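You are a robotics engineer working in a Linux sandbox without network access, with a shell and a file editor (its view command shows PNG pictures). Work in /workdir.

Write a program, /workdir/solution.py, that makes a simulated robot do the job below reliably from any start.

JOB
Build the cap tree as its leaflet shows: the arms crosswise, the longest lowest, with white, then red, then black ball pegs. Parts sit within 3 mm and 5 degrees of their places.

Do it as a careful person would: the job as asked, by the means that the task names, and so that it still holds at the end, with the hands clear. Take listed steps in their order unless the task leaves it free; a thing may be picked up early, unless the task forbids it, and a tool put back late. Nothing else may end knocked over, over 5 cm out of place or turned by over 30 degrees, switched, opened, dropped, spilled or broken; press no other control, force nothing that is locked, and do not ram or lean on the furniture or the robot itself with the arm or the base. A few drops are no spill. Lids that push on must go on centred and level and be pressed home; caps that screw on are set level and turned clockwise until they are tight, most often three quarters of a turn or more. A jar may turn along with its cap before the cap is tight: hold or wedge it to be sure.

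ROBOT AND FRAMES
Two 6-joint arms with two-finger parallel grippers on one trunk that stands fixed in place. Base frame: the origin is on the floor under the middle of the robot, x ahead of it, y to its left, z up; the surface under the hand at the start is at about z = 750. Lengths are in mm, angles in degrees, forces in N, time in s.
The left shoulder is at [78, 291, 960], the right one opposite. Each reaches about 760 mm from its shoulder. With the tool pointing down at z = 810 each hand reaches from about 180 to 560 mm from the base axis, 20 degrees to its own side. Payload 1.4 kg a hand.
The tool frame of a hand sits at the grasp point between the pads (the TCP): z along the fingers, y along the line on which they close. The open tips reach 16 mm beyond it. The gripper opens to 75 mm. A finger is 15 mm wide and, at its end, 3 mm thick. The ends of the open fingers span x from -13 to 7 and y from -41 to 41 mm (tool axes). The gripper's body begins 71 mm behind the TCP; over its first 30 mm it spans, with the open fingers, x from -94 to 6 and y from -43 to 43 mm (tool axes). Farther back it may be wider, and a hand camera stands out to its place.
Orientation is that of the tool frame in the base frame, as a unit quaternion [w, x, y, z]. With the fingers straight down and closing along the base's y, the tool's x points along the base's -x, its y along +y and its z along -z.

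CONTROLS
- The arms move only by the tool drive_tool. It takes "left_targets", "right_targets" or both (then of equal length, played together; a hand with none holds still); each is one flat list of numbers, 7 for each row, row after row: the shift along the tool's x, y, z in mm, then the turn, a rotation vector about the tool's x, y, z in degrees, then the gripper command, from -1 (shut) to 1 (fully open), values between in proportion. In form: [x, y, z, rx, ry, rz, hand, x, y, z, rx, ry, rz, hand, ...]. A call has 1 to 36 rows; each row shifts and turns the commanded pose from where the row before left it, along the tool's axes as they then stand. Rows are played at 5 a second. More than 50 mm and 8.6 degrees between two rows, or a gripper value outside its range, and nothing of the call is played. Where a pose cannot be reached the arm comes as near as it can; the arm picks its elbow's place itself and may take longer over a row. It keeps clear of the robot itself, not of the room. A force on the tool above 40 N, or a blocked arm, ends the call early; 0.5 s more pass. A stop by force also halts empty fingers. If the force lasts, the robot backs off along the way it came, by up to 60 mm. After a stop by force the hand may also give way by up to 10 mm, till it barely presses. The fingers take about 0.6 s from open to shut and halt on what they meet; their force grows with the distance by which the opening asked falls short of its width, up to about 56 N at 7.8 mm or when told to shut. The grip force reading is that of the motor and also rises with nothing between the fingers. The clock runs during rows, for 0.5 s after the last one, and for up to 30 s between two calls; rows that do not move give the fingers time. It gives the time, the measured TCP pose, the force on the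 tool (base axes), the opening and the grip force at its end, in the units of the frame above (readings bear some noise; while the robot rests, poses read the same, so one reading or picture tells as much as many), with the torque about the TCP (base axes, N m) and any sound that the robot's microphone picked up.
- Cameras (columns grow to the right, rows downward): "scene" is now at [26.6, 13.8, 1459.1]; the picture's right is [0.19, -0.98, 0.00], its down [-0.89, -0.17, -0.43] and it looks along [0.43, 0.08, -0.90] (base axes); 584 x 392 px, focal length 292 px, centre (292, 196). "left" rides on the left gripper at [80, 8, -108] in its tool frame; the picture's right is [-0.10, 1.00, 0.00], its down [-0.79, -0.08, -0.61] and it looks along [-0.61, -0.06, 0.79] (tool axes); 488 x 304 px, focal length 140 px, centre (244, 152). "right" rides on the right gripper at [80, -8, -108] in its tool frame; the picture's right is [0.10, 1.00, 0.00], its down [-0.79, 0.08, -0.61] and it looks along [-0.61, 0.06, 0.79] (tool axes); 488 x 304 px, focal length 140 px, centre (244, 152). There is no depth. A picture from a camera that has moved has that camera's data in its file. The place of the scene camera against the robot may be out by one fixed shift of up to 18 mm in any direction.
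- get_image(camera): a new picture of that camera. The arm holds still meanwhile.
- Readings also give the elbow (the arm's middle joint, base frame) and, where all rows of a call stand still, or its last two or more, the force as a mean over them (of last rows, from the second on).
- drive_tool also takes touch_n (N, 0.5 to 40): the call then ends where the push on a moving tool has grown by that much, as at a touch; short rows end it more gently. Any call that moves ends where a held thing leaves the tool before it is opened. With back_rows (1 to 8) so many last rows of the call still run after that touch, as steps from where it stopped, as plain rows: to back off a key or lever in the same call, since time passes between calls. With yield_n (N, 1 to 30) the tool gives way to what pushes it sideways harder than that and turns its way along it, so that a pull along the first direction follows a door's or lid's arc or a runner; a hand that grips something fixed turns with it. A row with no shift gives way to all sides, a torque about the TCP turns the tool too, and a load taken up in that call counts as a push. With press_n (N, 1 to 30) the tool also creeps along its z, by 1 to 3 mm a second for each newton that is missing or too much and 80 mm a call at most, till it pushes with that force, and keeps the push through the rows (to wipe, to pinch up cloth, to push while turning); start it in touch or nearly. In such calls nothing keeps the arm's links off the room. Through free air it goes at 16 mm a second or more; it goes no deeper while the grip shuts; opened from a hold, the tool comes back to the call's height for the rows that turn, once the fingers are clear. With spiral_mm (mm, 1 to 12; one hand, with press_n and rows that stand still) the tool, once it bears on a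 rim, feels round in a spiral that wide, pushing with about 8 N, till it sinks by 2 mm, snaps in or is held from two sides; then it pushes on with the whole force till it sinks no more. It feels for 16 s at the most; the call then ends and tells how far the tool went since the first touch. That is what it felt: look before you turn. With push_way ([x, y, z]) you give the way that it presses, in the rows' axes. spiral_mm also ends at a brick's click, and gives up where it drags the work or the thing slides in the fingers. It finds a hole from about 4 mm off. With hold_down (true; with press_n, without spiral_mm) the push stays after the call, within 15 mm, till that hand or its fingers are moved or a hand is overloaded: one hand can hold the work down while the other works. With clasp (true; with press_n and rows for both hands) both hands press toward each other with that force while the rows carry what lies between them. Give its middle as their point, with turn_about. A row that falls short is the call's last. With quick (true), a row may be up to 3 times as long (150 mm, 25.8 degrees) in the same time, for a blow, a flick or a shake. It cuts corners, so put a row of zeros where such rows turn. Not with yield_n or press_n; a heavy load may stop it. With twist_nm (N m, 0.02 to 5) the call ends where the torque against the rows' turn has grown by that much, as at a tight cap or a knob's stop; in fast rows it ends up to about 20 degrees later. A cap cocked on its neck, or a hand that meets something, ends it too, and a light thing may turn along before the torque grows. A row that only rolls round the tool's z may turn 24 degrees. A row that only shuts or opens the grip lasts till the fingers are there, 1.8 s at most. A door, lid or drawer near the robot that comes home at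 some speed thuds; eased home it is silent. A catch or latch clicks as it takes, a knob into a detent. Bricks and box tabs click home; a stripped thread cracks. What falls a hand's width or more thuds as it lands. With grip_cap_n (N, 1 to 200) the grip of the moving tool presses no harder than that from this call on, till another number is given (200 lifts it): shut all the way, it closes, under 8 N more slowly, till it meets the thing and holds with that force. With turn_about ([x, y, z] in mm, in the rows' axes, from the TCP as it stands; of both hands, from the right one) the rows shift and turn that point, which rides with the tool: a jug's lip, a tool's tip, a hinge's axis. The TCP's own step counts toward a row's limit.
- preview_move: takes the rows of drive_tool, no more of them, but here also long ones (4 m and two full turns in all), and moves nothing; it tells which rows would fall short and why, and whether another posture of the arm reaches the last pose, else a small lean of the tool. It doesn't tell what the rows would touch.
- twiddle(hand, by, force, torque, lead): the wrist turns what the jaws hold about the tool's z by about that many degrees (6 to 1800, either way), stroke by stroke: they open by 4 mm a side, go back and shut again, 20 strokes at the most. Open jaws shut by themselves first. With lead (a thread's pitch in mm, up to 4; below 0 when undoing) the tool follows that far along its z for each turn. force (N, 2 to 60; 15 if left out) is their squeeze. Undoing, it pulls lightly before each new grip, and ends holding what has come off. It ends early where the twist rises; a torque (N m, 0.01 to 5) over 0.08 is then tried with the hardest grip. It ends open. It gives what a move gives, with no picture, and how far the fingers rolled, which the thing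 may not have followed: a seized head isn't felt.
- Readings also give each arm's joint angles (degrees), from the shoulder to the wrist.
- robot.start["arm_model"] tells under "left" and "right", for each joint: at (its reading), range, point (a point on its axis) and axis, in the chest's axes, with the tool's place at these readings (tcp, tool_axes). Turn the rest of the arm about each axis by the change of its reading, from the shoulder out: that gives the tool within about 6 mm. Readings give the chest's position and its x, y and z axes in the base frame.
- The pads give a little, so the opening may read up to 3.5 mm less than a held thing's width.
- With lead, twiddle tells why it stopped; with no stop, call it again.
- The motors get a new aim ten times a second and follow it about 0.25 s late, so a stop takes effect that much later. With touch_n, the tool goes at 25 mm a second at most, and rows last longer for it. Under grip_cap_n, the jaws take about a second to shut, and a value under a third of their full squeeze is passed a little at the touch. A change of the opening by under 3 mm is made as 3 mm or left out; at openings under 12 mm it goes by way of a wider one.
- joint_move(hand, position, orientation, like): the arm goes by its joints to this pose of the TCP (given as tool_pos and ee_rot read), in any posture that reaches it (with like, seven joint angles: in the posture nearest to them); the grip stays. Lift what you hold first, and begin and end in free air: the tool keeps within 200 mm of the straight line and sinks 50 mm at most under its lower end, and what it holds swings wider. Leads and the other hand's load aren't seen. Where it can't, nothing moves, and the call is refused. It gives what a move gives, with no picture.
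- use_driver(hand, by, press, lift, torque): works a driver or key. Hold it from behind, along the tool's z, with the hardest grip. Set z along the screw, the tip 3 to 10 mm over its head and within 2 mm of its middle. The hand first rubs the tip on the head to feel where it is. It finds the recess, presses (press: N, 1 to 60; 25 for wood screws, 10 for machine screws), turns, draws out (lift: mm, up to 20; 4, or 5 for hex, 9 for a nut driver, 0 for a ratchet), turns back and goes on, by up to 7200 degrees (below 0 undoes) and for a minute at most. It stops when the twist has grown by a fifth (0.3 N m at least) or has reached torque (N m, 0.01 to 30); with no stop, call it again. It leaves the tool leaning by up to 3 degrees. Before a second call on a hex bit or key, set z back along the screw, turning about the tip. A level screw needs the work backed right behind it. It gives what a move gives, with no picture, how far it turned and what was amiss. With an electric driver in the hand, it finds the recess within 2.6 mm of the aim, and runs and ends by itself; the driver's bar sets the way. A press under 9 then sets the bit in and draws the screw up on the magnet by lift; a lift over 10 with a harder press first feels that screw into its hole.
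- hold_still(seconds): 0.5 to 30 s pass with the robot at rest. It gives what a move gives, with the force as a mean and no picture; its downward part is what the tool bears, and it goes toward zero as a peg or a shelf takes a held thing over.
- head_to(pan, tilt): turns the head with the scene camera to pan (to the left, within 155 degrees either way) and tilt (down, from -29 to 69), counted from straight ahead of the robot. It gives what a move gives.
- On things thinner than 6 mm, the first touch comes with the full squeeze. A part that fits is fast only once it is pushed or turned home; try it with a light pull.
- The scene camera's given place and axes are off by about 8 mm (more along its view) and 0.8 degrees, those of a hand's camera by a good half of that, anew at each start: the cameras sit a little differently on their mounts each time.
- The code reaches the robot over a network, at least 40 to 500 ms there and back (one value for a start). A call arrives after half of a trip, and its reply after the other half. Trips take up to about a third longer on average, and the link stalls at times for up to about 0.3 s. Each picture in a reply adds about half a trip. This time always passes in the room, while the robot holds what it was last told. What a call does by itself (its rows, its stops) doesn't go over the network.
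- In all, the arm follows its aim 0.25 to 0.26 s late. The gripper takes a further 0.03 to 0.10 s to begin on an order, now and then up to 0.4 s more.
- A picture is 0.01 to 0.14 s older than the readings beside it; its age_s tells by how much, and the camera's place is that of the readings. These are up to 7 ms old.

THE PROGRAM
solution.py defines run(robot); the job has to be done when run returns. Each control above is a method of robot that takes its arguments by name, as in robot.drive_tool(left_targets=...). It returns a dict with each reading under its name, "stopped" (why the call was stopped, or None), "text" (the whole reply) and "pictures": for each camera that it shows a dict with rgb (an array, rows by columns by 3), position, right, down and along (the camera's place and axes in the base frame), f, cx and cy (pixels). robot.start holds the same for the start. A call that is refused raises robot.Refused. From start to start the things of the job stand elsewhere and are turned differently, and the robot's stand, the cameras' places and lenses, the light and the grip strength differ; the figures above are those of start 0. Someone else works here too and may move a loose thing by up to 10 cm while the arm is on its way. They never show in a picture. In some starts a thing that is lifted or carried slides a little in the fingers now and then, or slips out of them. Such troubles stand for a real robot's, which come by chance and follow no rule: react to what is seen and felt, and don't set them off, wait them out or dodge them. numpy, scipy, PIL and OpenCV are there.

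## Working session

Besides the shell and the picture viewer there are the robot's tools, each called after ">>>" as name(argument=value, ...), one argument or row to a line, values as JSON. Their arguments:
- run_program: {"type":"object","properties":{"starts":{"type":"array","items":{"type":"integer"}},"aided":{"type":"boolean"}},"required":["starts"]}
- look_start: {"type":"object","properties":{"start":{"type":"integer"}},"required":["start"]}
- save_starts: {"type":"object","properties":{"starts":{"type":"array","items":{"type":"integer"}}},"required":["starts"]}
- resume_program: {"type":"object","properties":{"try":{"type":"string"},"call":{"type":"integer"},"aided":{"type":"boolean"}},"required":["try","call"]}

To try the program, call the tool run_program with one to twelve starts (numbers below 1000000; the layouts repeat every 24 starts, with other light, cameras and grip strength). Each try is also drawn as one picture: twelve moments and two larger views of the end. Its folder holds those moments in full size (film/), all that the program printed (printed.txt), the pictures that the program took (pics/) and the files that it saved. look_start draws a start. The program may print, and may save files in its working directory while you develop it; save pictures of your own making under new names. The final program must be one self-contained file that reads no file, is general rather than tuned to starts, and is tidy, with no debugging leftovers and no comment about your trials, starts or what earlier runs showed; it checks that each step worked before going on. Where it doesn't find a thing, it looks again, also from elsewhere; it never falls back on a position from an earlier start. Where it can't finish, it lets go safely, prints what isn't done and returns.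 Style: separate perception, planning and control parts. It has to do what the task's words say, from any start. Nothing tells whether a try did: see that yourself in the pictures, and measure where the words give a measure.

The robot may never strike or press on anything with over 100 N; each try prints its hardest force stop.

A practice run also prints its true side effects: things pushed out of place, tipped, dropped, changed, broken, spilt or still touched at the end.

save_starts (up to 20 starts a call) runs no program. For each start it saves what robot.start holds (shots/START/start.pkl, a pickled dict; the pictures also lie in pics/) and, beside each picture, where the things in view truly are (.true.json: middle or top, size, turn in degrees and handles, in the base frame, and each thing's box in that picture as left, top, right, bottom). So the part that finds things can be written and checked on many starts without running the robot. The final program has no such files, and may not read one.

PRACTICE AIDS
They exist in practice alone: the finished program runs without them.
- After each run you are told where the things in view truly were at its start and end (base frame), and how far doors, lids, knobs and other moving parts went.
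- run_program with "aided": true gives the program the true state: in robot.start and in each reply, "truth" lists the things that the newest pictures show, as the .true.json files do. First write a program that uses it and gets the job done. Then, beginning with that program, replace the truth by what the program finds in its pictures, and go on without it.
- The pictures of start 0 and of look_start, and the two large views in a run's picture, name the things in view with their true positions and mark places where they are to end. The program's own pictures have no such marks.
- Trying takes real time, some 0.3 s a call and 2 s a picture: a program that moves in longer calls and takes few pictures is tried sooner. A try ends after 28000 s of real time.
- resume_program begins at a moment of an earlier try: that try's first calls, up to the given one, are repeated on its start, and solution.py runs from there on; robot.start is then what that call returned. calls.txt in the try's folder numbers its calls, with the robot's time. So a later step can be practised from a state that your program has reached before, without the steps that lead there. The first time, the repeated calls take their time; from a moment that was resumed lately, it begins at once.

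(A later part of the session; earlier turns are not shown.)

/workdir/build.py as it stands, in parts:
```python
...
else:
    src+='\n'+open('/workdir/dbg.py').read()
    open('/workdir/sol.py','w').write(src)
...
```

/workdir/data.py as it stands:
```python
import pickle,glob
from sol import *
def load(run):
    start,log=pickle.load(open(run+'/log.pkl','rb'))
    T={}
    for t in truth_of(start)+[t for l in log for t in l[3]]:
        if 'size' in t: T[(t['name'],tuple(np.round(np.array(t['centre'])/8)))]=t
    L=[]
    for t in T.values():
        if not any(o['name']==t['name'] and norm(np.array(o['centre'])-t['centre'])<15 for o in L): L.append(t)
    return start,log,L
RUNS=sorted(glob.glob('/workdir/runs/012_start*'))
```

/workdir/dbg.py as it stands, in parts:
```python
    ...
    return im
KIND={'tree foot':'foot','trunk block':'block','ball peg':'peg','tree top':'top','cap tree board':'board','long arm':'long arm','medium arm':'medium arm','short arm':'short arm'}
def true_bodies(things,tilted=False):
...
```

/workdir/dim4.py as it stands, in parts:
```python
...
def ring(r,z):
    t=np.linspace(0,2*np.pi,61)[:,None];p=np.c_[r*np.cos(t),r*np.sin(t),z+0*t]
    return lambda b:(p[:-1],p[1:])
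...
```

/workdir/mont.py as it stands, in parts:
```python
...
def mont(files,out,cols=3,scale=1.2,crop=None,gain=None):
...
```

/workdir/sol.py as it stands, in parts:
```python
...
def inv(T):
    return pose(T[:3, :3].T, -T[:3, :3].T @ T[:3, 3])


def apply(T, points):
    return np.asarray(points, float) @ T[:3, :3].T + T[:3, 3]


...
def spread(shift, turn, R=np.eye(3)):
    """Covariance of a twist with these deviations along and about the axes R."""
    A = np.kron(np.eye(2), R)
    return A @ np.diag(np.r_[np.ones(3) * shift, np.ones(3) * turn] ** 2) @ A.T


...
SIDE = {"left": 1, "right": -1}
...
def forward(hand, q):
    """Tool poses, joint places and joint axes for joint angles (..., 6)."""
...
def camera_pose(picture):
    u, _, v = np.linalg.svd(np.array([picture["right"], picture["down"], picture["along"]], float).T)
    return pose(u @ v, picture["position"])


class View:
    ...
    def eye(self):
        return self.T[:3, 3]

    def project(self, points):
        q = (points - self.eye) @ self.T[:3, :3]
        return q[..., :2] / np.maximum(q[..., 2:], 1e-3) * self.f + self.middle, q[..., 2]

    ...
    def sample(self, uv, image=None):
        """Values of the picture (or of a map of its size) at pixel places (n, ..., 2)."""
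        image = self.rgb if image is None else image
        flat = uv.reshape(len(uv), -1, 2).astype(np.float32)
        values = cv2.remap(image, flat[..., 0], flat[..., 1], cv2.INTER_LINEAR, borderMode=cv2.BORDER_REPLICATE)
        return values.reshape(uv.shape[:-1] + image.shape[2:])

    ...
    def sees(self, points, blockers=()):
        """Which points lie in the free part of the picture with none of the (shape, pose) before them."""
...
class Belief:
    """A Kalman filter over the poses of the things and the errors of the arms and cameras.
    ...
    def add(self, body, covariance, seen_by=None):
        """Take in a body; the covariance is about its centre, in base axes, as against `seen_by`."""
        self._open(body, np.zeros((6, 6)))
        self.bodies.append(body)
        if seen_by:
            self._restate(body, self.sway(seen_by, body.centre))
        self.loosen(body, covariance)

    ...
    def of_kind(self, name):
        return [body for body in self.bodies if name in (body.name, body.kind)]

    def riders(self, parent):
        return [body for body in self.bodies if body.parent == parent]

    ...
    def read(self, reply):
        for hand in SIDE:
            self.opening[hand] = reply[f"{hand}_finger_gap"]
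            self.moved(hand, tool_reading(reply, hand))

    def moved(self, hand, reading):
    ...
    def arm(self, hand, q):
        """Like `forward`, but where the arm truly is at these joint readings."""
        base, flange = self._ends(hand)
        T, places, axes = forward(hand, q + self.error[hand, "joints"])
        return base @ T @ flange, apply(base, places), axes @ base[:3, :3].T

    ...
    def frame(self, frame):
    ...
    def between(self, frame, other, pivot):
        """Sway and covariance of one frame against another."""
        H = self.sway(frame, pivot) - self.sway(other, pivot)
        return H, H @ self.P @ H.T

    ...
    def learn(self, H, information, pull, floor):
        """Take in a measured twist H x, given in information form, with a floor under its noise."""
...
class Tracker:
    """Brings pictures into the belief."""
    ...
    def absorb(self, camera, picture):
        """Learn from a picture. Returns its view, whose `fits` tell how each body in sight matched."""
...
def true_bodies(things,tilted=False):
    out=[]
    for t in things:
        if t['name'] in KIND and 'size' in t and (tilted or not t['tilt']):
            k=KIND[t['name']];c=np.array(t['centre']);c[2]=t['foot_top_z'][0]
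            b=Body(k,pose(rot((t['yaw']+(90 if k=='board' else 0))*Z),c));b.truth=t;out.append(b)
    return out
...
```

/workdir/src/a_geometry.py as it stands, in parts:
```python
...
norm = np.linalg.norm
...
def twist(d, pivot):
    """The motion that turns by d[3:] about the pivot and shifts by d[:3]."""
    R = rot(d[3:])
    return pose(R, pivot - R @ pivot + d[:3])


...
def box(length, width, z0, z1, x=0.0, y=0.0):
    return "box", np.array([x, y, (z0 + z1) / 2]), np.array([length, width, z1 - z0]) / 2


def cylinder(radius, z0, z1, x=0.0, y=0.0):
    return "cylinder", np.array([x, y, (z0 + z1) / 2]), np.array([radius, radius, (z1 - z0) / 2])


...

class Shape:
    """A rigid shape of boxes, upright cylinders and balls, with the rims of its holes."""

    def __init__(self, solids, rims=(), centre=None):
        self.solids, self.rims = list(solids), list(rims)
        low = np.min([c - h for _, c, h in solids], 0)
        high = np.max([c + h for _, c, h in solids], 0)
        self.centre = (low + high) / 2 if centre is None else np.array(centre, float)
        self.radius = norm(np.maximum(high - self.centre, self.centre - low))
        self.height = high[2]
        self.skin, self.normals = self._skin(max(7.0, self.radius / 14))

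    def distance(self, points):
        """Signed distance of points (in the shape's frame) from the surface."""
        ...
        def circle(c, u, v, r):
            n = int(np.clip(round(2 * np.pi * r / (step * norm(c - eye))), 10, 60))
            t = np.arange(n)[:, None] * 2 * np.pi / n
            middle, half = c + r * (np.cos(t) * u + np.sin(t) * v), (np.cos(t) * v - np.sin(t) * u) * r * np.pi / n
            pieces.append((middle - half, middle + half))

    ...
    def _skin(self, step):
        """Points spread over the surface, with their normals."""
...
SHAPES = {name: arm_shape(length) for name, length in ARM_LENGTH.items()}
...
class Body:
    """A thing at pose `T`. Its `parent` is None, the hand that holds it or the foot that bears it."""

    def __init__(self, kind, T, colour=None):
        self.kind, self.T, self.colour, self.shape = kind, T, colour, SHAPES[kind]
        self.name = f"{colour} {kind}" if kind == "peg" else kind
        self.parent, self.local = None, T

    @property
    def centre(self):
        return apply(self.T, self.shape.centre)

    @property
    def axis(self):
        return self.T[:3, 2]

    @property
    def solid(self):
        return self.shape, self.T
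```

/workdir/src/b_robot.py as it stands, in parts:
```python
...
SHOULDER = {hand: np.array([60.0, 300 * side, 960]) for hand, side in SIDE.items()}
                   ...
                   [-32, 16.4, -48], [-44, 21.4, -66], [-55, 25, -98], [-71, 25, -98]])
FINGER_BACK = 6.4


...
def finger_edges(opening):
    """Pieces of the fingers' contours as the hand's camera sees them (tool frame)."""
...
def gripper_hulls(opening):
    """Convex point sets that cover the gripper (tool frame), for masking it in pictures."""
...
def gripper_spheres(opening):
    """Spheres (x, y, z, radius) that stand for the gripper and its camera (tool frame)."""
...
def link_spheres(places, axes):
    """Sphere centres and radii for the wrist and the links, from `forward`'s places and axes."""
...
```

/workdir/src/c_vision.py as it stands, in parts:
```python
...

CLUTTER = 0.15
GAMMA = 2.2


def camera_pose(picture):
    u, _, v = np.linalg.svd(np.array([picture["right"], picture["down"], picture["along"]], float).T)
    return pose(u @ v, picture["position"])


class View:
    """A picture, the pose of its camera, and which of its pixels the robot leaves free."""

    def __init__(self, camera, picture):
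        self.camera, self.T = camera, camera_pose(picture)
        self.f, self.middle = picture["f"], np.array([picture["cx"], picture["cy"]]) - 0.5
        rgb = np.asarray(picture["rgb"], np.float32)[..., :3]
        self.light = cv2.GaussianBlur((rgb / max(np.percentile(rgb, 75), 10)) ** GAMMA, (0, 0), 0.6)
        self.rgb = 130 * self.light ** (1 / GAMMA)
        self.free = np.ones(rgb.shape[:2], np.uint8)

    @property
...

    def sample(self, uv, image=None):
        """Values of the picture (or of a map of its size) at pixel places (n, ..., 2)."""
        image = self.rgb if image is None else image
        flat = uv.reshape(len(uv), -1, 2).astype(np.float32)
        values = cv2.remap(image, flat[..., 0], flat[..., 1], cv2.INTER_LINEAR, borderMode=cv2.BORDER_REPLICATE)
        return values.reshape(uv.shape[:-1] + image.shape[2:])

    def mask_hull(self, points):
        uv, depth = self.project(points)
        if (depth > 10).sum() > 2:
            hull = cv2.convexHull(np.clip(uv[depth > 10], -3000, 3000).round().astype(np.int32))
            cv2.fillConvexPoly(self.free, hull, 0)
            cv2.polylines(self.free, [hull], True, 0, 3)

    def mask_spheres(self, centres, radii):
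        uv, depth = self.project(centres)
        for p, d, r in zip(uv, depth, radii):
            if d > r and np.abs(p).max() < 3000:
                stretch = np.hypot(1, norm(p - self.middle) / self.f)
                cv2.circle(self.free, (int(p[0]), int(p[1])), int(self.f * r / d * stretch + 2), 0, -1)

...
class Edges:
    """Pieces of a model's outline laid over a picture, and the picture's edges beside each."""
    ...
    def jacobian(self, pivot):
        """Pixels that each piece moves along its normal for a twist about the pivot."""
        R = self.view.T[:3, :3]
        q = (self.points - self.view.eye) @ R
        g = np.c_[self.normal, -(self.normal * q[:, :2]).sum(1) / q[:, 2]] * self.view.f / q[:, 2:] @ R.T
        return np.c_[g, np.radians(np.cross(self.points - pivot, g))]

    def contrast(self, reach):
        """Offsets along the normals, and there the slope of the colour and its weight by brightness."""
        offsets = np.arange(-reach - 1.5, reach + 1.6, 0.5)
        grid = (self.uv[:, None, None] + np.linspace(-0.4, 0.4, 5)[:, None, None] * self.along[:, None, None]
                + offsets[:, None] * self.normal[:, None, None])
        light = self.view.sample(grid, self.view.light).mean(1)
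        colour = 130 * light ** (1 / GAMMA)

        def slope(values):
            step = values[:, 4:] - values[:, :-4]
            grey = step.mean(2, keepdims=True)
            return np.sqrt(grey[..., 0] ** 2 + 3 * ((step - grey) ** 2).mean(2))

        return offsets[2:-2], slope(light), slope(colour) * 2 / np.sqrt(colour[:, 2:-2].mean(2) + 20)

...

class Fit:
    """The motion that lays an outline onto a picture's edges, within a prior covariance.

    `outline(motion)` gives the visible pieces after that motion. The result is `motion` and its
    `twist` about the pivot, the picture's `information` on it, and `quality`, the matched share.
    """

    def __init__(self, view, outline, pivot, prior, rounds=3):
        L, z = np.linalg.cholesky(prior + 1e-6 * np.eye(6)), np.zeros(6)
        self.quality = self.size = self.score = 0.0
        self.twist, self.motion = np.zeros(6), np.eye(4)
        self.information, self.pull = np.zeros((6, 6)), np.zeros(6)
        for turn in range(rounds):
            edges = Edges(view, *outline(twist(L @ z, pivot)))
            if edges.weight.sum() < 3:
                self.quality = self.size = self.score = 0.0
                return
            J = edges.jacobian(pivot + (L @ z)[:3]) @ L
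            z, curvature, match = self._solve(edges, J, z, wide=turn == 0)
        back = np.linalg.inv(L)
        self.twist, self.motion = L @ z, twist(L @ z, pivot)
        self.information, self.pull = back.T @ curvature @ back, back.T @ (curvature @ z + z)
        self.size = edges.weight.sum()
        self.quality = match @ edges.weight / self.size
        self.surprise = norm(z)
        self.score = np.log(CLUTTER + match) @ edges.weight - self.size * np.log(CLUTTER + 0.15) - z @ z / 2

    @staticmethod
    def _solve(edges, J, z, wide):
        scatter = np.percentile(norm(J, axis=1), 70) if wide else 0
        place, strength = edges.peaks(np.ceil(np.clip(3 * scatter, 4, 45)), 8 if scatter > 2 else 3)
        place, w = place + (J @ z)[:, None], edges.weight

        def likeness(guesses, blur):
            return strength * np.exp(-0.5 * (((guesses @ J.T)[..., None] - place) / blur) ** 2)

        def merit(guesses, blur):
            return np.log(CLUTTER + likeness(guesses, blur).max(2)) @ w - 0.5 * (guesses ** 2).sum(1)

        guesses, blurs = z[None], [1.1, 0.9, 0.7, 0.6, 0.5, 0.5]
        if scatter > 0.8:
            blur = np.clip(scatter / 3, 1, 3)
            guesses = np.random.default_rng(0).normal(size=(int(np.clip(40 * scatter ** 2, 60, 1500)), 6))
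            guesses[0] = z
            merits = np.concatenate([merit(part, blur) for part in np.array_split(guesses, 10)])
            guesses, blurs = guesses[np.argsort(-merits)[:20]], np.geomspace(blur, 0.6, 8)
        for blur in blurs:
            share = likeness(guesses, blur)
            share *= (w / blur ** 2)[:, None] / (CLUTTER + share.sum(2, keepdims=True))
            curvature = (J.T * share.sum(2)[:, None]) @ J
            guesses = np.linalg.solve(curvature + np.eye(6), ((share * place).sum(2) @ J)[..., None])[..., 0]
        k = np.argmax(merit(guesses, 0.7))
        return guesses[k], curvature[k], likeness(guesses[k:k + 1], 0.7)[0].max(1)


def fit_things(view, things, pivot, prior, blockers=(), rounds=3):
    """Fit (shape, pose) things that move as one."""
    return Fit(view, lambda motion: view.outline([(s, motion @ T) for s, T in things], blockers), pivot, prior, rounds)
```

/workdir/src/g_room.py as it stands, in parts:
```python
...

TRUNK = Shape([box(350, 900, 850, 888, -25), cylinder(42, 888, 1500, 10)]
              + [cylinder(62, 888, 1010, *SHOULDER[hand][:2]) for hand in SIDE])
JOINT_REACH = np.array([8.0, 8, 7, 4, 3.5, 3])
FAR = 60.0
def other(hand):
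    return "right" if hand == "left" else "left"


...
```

View /workdir/v/a.png

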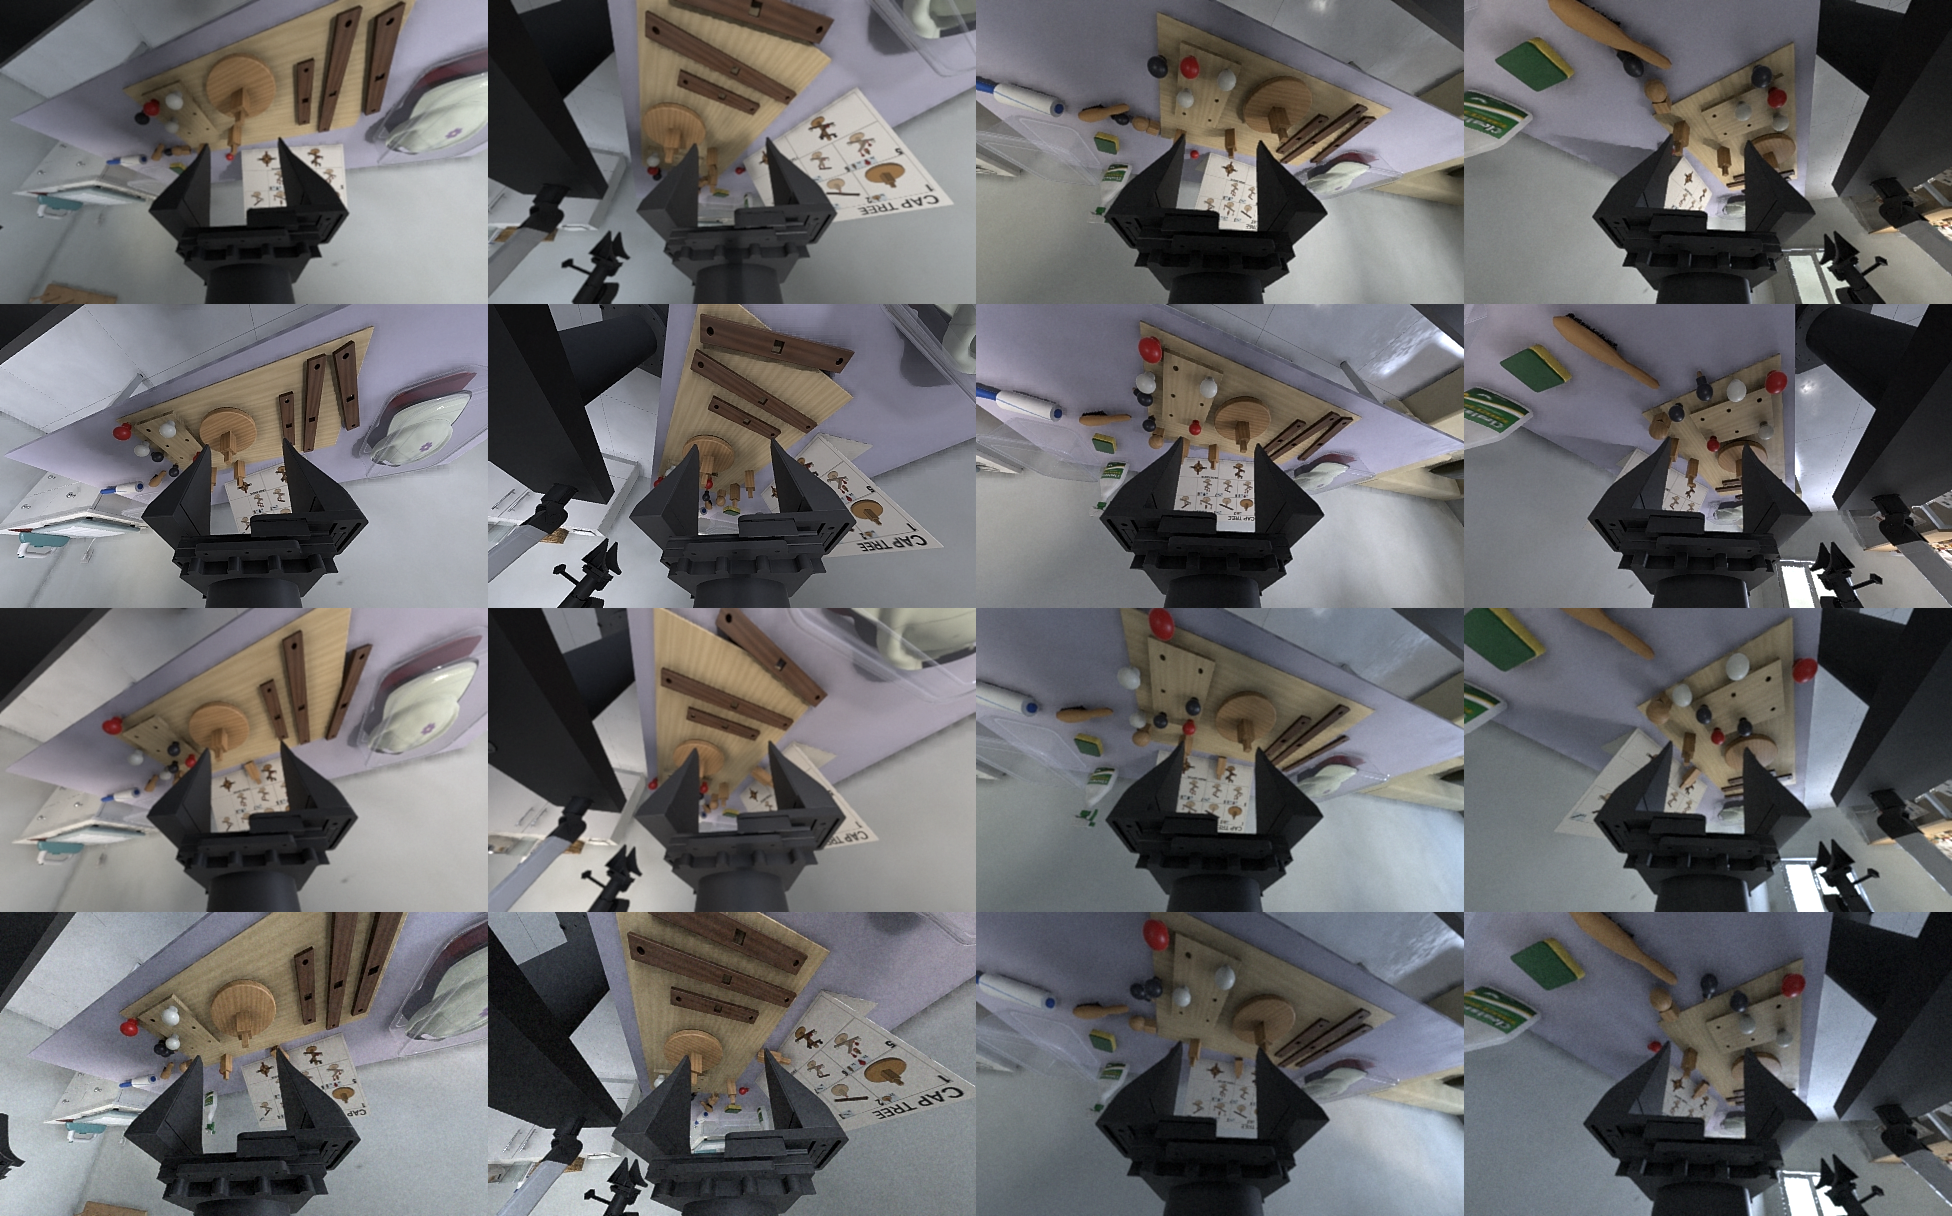

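```bash
cd /workdir && cat > t5.py <<'E'
from data import *
np.set_printoptions(precision=2)
for run in RUNS[:8:2]:
    start,log,L=load(run);B=Belief(start);tr=Tracker(B)
    for b in true_bodies(L): B.add(b,spread((.5,.5,.2),(.2,.2,.6)) if b.kind!='board' else spread((.3,.3,.01),(.01,.01,.3)))
    for c,J,p,_ in log:
        for h in SIDE: B.moved(h,forward(h,J[h])[0])
        v=tr.absorb(c,p);al=[b.solid for b in B.bodies];bd=B.of_kind('board')[0]
        raw=cv2.GaussianBlur(np.asarray(p['rgb'],np.float32),(0,0),1)
        P=apply(bd.T,np.array(list(product(range(-165,170,10),range(-300,305,10),[8.5])),float));ok=v.sees(P,al)
        m=np.median(np.log(v.sample(v.project(P[ok])[0][:,None],raw)[:,0]+1),0)
        M=np.median(np.log(raw+1).reshape(-1,3),0)
        T=apply(v.T@inv(camera_pose(p)),[0,0,0]);Tt=B.frame(c) if c in SIDE else np.eye(4)
        f=v.sample(v.project(apply(Tt,[[-40,0,-75.]]))[0][:,None],raw)[0,0]
        print(run[-2:],c,ok.sum(),np.array([m.mean(),m[0]-m[1],m[2]-m[1]]),np.array([M.mean(),M[0]-M[1],M[2]-M[1]]),np.percentile(raw,[75,99]),f,'reg %.2f'%v.registration.quality)
E
time python3 t5.py
```

```text
24 scene 1217 [ 4.18  0.14 -0.2 ] [4.39 0.04 0.06] [104.11 152.93] [16.2  16.52 17.98] reg 0.80
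24 left 1004 [ 4.15  0.14 -0.21] [4.48 0.02 0.08] [103.3 134.9] [12.5  12.43 14.56] reg 0.74
24 left 597 [ 4.24  0.14 -0.21] [4.26 0.07 0.02] [ 92.57 131.  ] [8.17 7.95 9.34] reg 0.85
24 left 887 [ 4.27  0.13 -0.2 ] [ 4.32  0.07 -0.08] [ 94.   170.81] [21.28 21.71 25.46] reg 0.75
24 right 818 [ 4.55  0.12 -0.18] [4.74 0.03 0.03] [146.27 190.99] [16.21 15.66 16.06] reg 0.75
24 right 1010 [ 4.32  0.14 -0.21] [4.52 0.07 0.06] [116.77 153.18] [10.67 10.    9.9 ] reg 0.80
24 right 561 [ 4.46  0.11 -0.16] [4.39 0.06 0.03] [102.43 154.11] [20.79 19.84 19.73] reg 0.77
28 scene 1244 [ 4.36  0.12 -0.26] [ 4.34 -0.    0.  ] [101.34 142.7 ] [15.14 15.64 16.59] reg 0.73
28 left 851 [ 4.42  0.13 -0.24] [ 4.56 -0.02  0.01] [129.13 154.47] [13.45 13.29 14.03] reg 0.67
28 left 1074 [ 4.54  0.12 -0.24] [ 4.5  -0.01 -0.01] [118.18 152.97] [8.61 9.02 9.52] reg 0.68
28 left 991 [ 4.52  0.12 -0.24] [ 4.55  0.03 -0.06] [124.92 166.14] [20.49 21.52 23.2 ] reg 0.67
28 right 721 [ 4.31  0.12 -0.23] [ 4.37 -0.    0.03] [ 95.81 132.21] [3.61 3.97 3.9 ] reg 0.70
28 right 991 [ 4.36  0.13 -0.26] [4.38 0.   0.01] [100.31 143.17] [4.02 4.21 4.11] reg 0.77
28 right 792 [ 4.38  0.12 -0.23] [4.18 0.03 0.01] [ 83.68 131.33] [6.83 6.85 7.05] reg 0.74
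34 scene 1281 [ 4.15  0.12 -0.28] [ 4.34  0.02 -0.01] [ 97.53 129.75] [15.6  16.59 16.53] reg 0.69
34 left 981 [ 4.14  0.16 -0.29] [4.51 0.04 0.02] [100.56 129.35] [11.99 10.37 11.1 ] reg 0.60
34 left 1121 [ 4.18  0.16 -0.29] [ 4.41  0.07 -0.02] [ 99.92 133.31] [8.76 9.11 8.31] reg 0.64
34 left 1038 [ 4.12  0.15 -0.29] [ 4.3   0.07 -0.02] [ 88.21 153.39] [27.41 26.76 27.28] reg 0.66
34 right 898 [ 3.94  0.08 -0.22] [ 4.15 -0.02  0.02] [ 82.13 108.33] [5.79 7.17 6.14] reg 0.70
34 right 1115 [ 4.04  0.08 -0.26] [4.21 0.03 0.01] [ 86.58 112.25] [6.15 5.64 6.92] reg 0.74
34 right 896 [ 4.14  0.07 -0.23] [ 4.06  0.01 -0.06] [ 70.83 123.74] [10.29 10.73 11.09] reg 0.74
38 scene 1263 [ 4.2   0.09 -0.21] [ 4.34 -0.    0.04] [104.16 136.89] [13.01 13.74 15.66] reg 0.78
38 left 1002 [ 4.22  0.17 -0.25] [4.58 0.06 0.  ] [118.91 142.58] [24.81 23.   23.71] reg 0.79
38 left 996 [ 4.33  0.17 -0.26] [ 4.44  0.09 -0.05] [105.88 133.11] [5.64 4.81 5.19] reg 0.79
38 left 1018 [ 4.28  0.17 -0.26] [ 4.31  0.1  -0.12] [ 97.64 132.6 ] [13.23 13.87 15.13] reg 0.77
38 right 729 [ 4.19  0.16 -0.22] [4.38 0.06 0.03] [103.65 140.67] [5.53 5.26 5.2 ] reg 0.76
38 right 1071 [ 4.24  0.16 -0.24] [4.4  0.06 0.02] [103.64 149.66] [6.41 5.7  5.92] reg 0.81
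38 right 656 [ 4.19  0.17 -0.23] [4.09 0.09 0.04] [ 74.56 128.14] [9.36 8.45 8.54] reg 0.78
real	0m6.404s
user	0m12.008s
sys	0m0.134s
```

```bash
cd /workdir && python3 - <<'E'
import re
s=open('src/c_vision.py').read()
s=s.replace('''CLUTTER = 0.15
GAMMA = 2.2
''','''CLUTTER = 0.15
GAMMA = 2.2
# Colours against the board's, in logarithms of brightness, red over green and blue over green:
# how common they are, their mean, and the Cholesky factor of their scatter.
PALETTE = {
    "board": (1.0, (0, 0, 0), (0.19, 0, 0.017, 0.005, -0.016, 0.022)),
    "table": (1.0, (-0.03, -0.09, 0.31), (0.23, 0, 0.021, 0.008, -0.018, 0.022)),
    "timber": (0.5, (-0.28, 0.12, -0.11), (0.24, -0.022, 0.029, 0.048, -0.04, 0.033)),
    "walnut": (0.3, (-0.63, 0.14, 0.02), (0.18, -0.008, 0.04, 0.007, -0.017, 0.041)),
    "white": (0.3, (0.1, -0.11, 0.19), (0.22, -0.016, 0.02, 0.033, -0.025, 0.021)),
    "red": (0.3, (-0.91, 1.03, 0.16), (0.29, -0.129, 0.135, 0.041, 0.005, 0.075)),
    "black": (0.3, (-1.11, -0.09, 0.3), (0.3, -0.016, 0.041, 0.014, -0.044, 0.056))}
''')
s=s.replace('''        self.light = cv2.GaussianBlur((rgb / max(np.percentile(rgb, 75), 10)) ** GAMMA, (0, 0), 0.6)
        self.rgb = 130 * self.light ** (1 / GAMMA)
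        self.free = np.ones(rgb.shape[:2], np.uint8)
''','''        level = max(float(np.percentile(rgb, 75)), 10)
        self.light = cv2.GaussianBlur((rgb / level) ** GAMMA, (0, 0), 0.6)
        self.rgb = 130 * self.light ** (1 / GAMMA)  #DBG
        r, g, b = np.moveaxis(np.log(level * self.light ** (1 / GAMMA) + 2.5), 2, 0)
        self.tones = np.dstack([(r + g + b) / 3, r - g, b - g])
        self.free = np.ones(rgb.shape[:2], np.uint8)
        self.shares, self.fits, self.anchor = {}, {}, None

    def sort_colours(self, board_tone):
        """For each colour of the palette, a map of how likely each pixel shows it."""
        for name, (common, mean, factor) in PALETTE.items():
            L = np.zeros((3, 3))
            L[np.tril_indices(3)] = factor
            z = (self.tones - np.float32(board_tone + mean)) @ np.float32(np.linalg.inv(L).T)
            self.shares[name] = np.float32(common / np.linalg.det(L)) / (1 + (z * z).sum(2) / 5) ** 4
        total = sum(self.shares.values()) + 1
        self.shares = {name: share / total for name, share in self.shares.items()}
''')
s=s.replace('''    def sample(self, uv, image=None):
        """Values of the picture (or of a map of its size) at pixel places (n, ..., 2)."""
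        image = self.rgb if image is None else image
        flat = uv.reshape(len(uv), -1, 2).astype(np.float32)
        values = cv2.remap(image, flat[..., 0], flat[..., 1], cv2.INTER_LINEAR, borderMode=cv2.BORDER_REPLICATE)
        return values.reshape(uv.shape[:-1] + image.shape[2:])

    def mask_hull(self, points):
        uv, depth = self.project(points)
        if (depth > 10).sum() > 2:
            hull = cv2.convexHull(np.clip(uv[depth > 10], -3000, 3000).round().astype(np.int32))
            cv2.fillConvexPoly(self.free, hull, 0)
            cv2.polylines(self.free, [hull], True, 0, 3)
''','''    def sample(self, uv, image):
        """Values of a map of the picture's size at pixel places (..., 2); zero outside it."""
        count = uv.size // 2
        flat = np.zeros((count // 512 + 1, 512, 2), np.float32)
        flat.reshape(-1, 2)[:count] = np.clip(uv.reshape(-1, 2), -9, 9999)
        values = cv2.remap(image, flat, None, cv2.INTER_LINEAR)
        return values.reshape((-1,) + image.shape[2:])[:count].reshape(uv.shape[:-1] + image.shape[2:])

    def paint(self, image, points, value, rim=3):
        """Fill the convex hull of the points."""
        uv, depth = self.project(points)
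        if (depth > 10).sum() > 2:
            hull = cv2.convexHull(np.clip(uv[depth > 10], -3000, 3000).round().astype(np.int32))
            cv2.fillConvexPoly(image, hull, value)
            cv2.polylines(image, [hull], True, value, rim)

    def depth_map(self, bodies, rim=1):
        """Roughly how far each pixel is from the nearest of the bodies; zero where it shows none."""
        depths = np.zeros(self.free.shape, np.float32)
        hulls = [apply(body.T, hull) for body in bodies for hull in body.shape.hulls]
        for depth, k in sorted((-self.project(hull.mean(0))[1], k) for k, hull in enumerate(hulls)):
            self.paint(depths, hulls[k], max(-float(depth), 1), rim)
        return depths
''')
s=s.replace('''class Fit:
    """The motion that lays an outline onto a picture's edges, within a prior covariance.

    `outline(motion)` gives the visible pieces after that motion. The result is `motion` and its
    `twist` about the pivot, the picture's `information` on it, and `quality`, the matched share.
    """

    def __init__(self, view, outline, pivot, prior, rounds=3):
''','''class Fit:
    """The motion that lays an outline onto the edges in some views, within a prior covariance.

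    `outline(view, motion)` gives the visible pieces after that motion. The result is `motion` and
    its `twist` about the pivot, the views' `information` on it, and `quality`, the matched share.
    """

    def __init__(self, views, outline, pivot, prior, rounds=3):
''')
s=s.replace('''        self.quality = self.size = self.score = 0.0
        self.twist, self.motion = np.zeros(6), np.eye(4)
''','''        self.quality = self.size = self.score = self.surprise = 0.0
        self.twist, self.motion = np.zeros(6), np.eye(4)
''')
s=s.replace('''            edges = Edges(view, *outline(twist(L @ z, pivot)))
            if edges.weight.sum() < 3:
                self.quality = self.size = self.score = 0.0
                return
            J = edges.jacobian(pivot + (L @ z)[:3]) @ L
            z, curvature, match = self._solve(edges, J, z, wide=turn == 0)
''','''            edges = [Edges(view, *outline(view, twist(L @ z, pivot))) for view in views]
            weight = np.concatenate([e.weight for e in edges])
            if weight.sum() < 3:
                return
            J = np.vstack([e.jacobian(pivot + (L @ z)[:3]) for e in edges]) @ L
            z, curvature, match = self._solve(edges, weight, J, z, wide=turn == 0)
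''')
s=s.replace('''        self.size = edges.weight.sum()
        self.quality = match @ edges.weight / self.size
        self.surprise = norm(z)
        self.score = np.log(CLUTTER + match) @ edges.weight - self.size * np.log(CLUTTER + 0.15) - z @ z / 2
''','''        self.size, self.surprise = weight.sum(), norm(z)
        self.quality = match @ weight / self.size
        self.score = np.log((CLUTTER + match) / (CLUTTER + 0.3)) @ weight - z @ z / 2
''')
s=s.replace('''    def _solve(edges, J, z, wide):
        scatter = np.percentile(norm(J, axis=1), 70) if wide else 0
        place, strength = edges.peaks(np.ceil(np.clip(3 * scatter, 4, 45)), 8 if scatter > 2 else 3)
        place, w = place + (J @ z)[:, None], edges.weight
''','''    def _solve(edges, w, J, z, wide):
        scatter = np.percentile(norm(J, axis=1), 70) if wide else 0
        peaks = [e.peaks(np.ceil(np.clip(3 * scatter, 4, 45)), 8 if scatter > 2 else 3) for e in edges]
        place, strength = (np.vstack(part) for part in zip(*peaks))
        place = place + (J @ z)[:, None]
''')
s=s[:s.index('def fit_things')]+'''def fit_things(views, things, pivot, prior, blockers=(), rounds=3):
    """Fit (shape, pose) things that move as one."""
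    def outline(view, motion):
        return view.outline([(shape, motion @ T) for shape, T in things], blockers)

    return Fit(views, outline, pivot, prior, rounds)

'''
s=s.replace("light = self.view.sample(grid, self.view.light).mean(1)","inside = np.clip(grid, 0, np.array(self.view.free.shape[::-1]) - 1)\n        light = self.view.sample(inside, self.view.light).mean(1)")
open('src/c_vision.py','w').write(s)

s=open('src/a_geometry.py').read()
s=s.replace('''        self.skin, self.normals = self._skin(max(7.0, self.radius / 14))
''','''        self.skin, self.normals = self._skin(max(7.0, self.radius / 14))
        self.hulls = [c + h * CORNERS[kind] for kind, c, h in solids]
''')
s=s.replace('''class Shape:
''','''def ring(count, z=0.0):
    """Points round the z axis, on the unit circle."""
    t = np.arange(count) * 2 * np.pi / count
    return np.c_[np.cos(t), np.sin(t), np.full(count, z)]


CORNERS = {"box": np.array(list(product((1.0, -1.0), repeat=3))), "cylinder": np.vstack([ring(16, 1), ring(16, -1)]),
           "ball": np.vstack([ring(12, np.tan(t)) * np.cos(t) for t in np.radians(np.arange(-90, 91, 30))])}


class Shape:
''')
s=s.replace('''    def __init__(self, kind, T, colour=None):
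        self.kind, self.T, self.colour, self.shape = kind, T, colour, SHAPES[kind]
        self.name = f"{colour} {kind}" if kind == "peg" else kind
        self.parent, self.local = None, T
''','''    def __init__(self, name, T):
        self.name, self.T, self.parent, self.local = name, T, None, T
        self.kind = name.split()[-1]
        self.shape = SHAPES["peg" if self.kind == "peg" else name]
        self.colour = {"board": "board", "arm": "walnut", "peg": name.split()[0]}.get(self.kind, "timber")
''')
s=s.replace('''the hand that holds it or the foot that bears it''','''the hand that holds it or the body that bears it''')
open('src/a_geometry.py','w').write(s)
E
cat > src/e_tracking.py <<'E'

# =============================================================================
# Perception: following the known things from picture to picture
# =============================================================================

BOARD_POINTS = np.array(list(product(range(-165, 170, 15), range(-300, 305, 15), [8.5])), float)


def sight_noise(view, body):
    """What a fit can't be trusted on: a fraction of a pixel, and the range told from a small outline."""
    sight = body.centre - view.eye
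    distance, radius = norm(sight), body.shape.radius
    pixel = distance / view.f
    range_noise = 0.25 * pixel * max(1.0, distance / radius)
    noise = spread(0.15 * pixel, np.degrees(0.25 * pixel / radius))
    noise[:3, :3] += np.outer(sight, sight) * (range_noise / distance) ** 2
    return noise


def colour_match(view, body, blockers):
    """The share of the body's visible surface that has its colour, and the size of that in pixels."""
    shape = body.shape
    points, normals = apply(body.T, shape.skin + 0.5 * shape.normals), shape.normals @ body.T[:3, :3].T
    sight = view.eye - points
    facing = (normals * sight).sum(1) / norm(sight, axis=1) / norm(normals, axis=1)
    points = points[(facing > 0.4) & view.sees(points, list(blockers) + [body.solid])]
    if not len(points):
        return 0.0, 0.0
    uv, depth = view.project(points)
    return view.sample(uv, view.shares[body.colour]).mean(), ((6 * view.f / depth) ** 2).sum()


class Tracker:
    """Brings pictures into the belief."""

    def __init__(self, belief):
        self.belief, self.board_tone = belief, {}
        self.finger_fits = dict.fromkeys(SIDE, 0)

    @property
    def board(self):
        return self.belief.of_kind("board")[0]

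    def frame(self, camera, picture):
        """The view of a new picture, with the robot masked out."""
        belief, view = self.belief, View(camera, picture)
        if camera in SIDE:
            belief.moved(camera, view.T @ inv(belief.mount[camera]))
            self._fit_fingers(view)
        else:
            belief.mount[camera] = view.T
        self._mask_robot(view)
        return view

    def absorb(self, view):
        """Learn from a view. Its `fits` then tell how each body in sight matched."""
        self._register(view)
        self._sort_colours(view)
        order = sorted(self.belief.bodies, key=lambda b: -b.shape.radius)
        view.fits = {body: self.measure(view, body) for body in order if body.parent not in SIDE}
        view.anchor = inv(self.board.T) @ view.T
        return view

    def renew(self, views):
        """Bring earlier views in line with where the board is now believed to be."""
        for view in views:
            view.T = self.board.T @ view.anchor
        return views

    def _aim(self, view):
        view.T = self.belief.frame(("camera", view.camera))

    def _mask_robot(self, view):
        self._aim(view)
        view.paint(view.free, TRUNK.hulls[0], 0)
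        for hand in SIDE:
            T, places, axes = self.belief.arm(hand, self.belief.joints[hand])
            opening = self.belief.opening[hand]
            if hand == view.camera:
                for hull in gripper_hulls(opening):
                    view.paint(view.free, apply(T, hull), 0)
            else:
                spheres = gripper_spheres(opening)
                view.mask_spheres(apply(T, spheres[:, :3]), spheres[:, 3] + 6)
                view.mask_spheres(*link_spheres(places, axes))

    def _fit_fingers(self, view):
        """Find how the camera sits on its gripper, from the first pictures of the empty fingers."""
        belief, hand = self.belief, view.camera
        if self.finger_fits[hand] >= 5 or belief.riders(hand) or belief.opening[hand] < 30:
            return
        self._aim(view)
        T = belief.frame(hand)
        H, S = belief.between(hand, ("camera", hand), T[:3, 3])
        ends = finger_edges(belief.opening[hand])
        fit = Fit([view], lambda _, motion: [apply(motion @ T, p) for p in ends], T[:3, 3], S + spread(1, 0.2))
        if fit.quality > 0.6:
            self.finger_fits[hand] += 1
            belief.learn(H, fit.information, fit.pull, spread((1, 1, 2.5), 1, T[:3, :3]))

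    def _register(self, view):
        """Place the camera against all the things at rest, taken as one."""
        belief = self.belief
        self._aim(view)
        H, S = belief.between(self.board, ("camera", view.camera), view.eye)
        resting = [body.solid for body in belief.bodies if body.parent not in SIDE]
        carried = [body.solid for body in belief.bodies if body.parent in SIDE]
        fit = view.registration = fit_things([view], resting, view.eye, 1.5 * S + spread(1, 0.2), carried)
        if fit.size > 20 and fit.quality > 0.3:
            belief.learn(H, fit.information, fit.pull, spread(2, 0.4))
        self._aim(view)

    def _sort_colours(self, view):
        points = apply(self.board.T, BOARD_POINTS)
        points = points[view.sees(points, [body.solid for body in self.belief.bodies])]
        if len(points) > 120 or (len(points) and view.camera not in self.board_tone):
            self.board_tone[view.camera] = np.median(view.sample(view.project(points)[0], view.tones), 0)
        view.sort_colours(self.board_tone.get(view.camera, self.board_tone["scene"]))

    def match(self, view, body, slack=0.0):
        """Fit one body where it is expected, give or take `slack`."""
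        belief = self.belief
        self._aim(view)
        H, S = belief.between(body, ("camera", view.camera), body.centre)
        others = [other.solid for other in belief.bodies if other is not body]
        fit = fit_things([view], [body.solid], body.centre, 2 * S + spread(0.7, 0.3) + slack, others)
        fit.sway = H
        fit.colour, fit.pixels = colour_match(view, Body(body.name, fit.motion @ body.T), others)
        fit.found = fit.size > 5 and fit.quality > 0.4 and (fit.colour > 0.2 or body.kind == "board")
        return fit

    def measure(self, view, body, slack=0.0):
        """Fit one body and learn from a good match."""
        fit = self.match(view, body, slack)
        if fit.found:
            self.belief.learn(fit.sway, fit.information, fit.pull, sight_noise(view, body))
            self._aim(view)
        return fit

E
python3 - <<'E'
s=open('/workdir/src/g_room.py').read()
t='''TRUNK = Shape([box(350, 900, 850, 888, -25), cylinder(42, 888, 1500, 10)]
              + [cylinder(62, 888, 1010, *SHOULDER[hand][:2]) for hand in SIDE])
'''
s=s.replace(t,'')
open('/workdir/src/g_room.py','w').write(s)
s=open('/workdir/src/b_robot.py').read()
s=s.replace("FINGER_BACK = 6.4\n","FINGER_BACK = 6.4\n"+t)
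open('/workdir/src/b_robot.py','w').write(s)
s=open('/workdir/dbg.py').read()
s=s.replace("'ball peg':'peg'","'ball peg':'white peg'")
open('/workdir/dbg.py','w').write(s)
E
python3 build.py; cat > t5.py <<'E'
from data import *
from mont import mont
C=dict(board=(120,200,220),table=(220,170,170),timber=(0,110,255),walnut=(30,50,110),red=(0,0,255),white=(0,255,0),black=(255,60,0))
ims=[]
for run in RUNS[2:12:3]:
    start,log,L=load(run);B=Belief(start);tr=Tracker(B)
    if not any(t['name']=='cap tree board' for t in L): L.append(dict(name='cap tree board',centre=[465,70,761],size=0,yaw=-90,tilt=0,foot_top_z=[750,773]))
    for b in true_bodies(L): B.add(b,spread((.5,.5,.2),(.2,.2,.6)) if b.kind!='board' else spread((.3,.3,.01),(.01,.01,.3)))
    for k,(c,J,p,_) in enumerate(log):
        for h in SIDE: B.moved(h,forward(h,J[h])[0])
        v=tr.absorb(tr.frame(c,p))
        if k in(0,2,5,6):
            im=sum(v.shares[n][...,None]*np.array(C[n]) for n in C)*(0.4+0.6*v.free[...,None])
            ims.append(im.astype('uint8')[:304+40*(k==0)][-304:,48*(k==0):][:,:488])
mont(ims,'v/a.png',4,1.0,gain=1)
E
python3 t5.py
```

```text
(no output)
```

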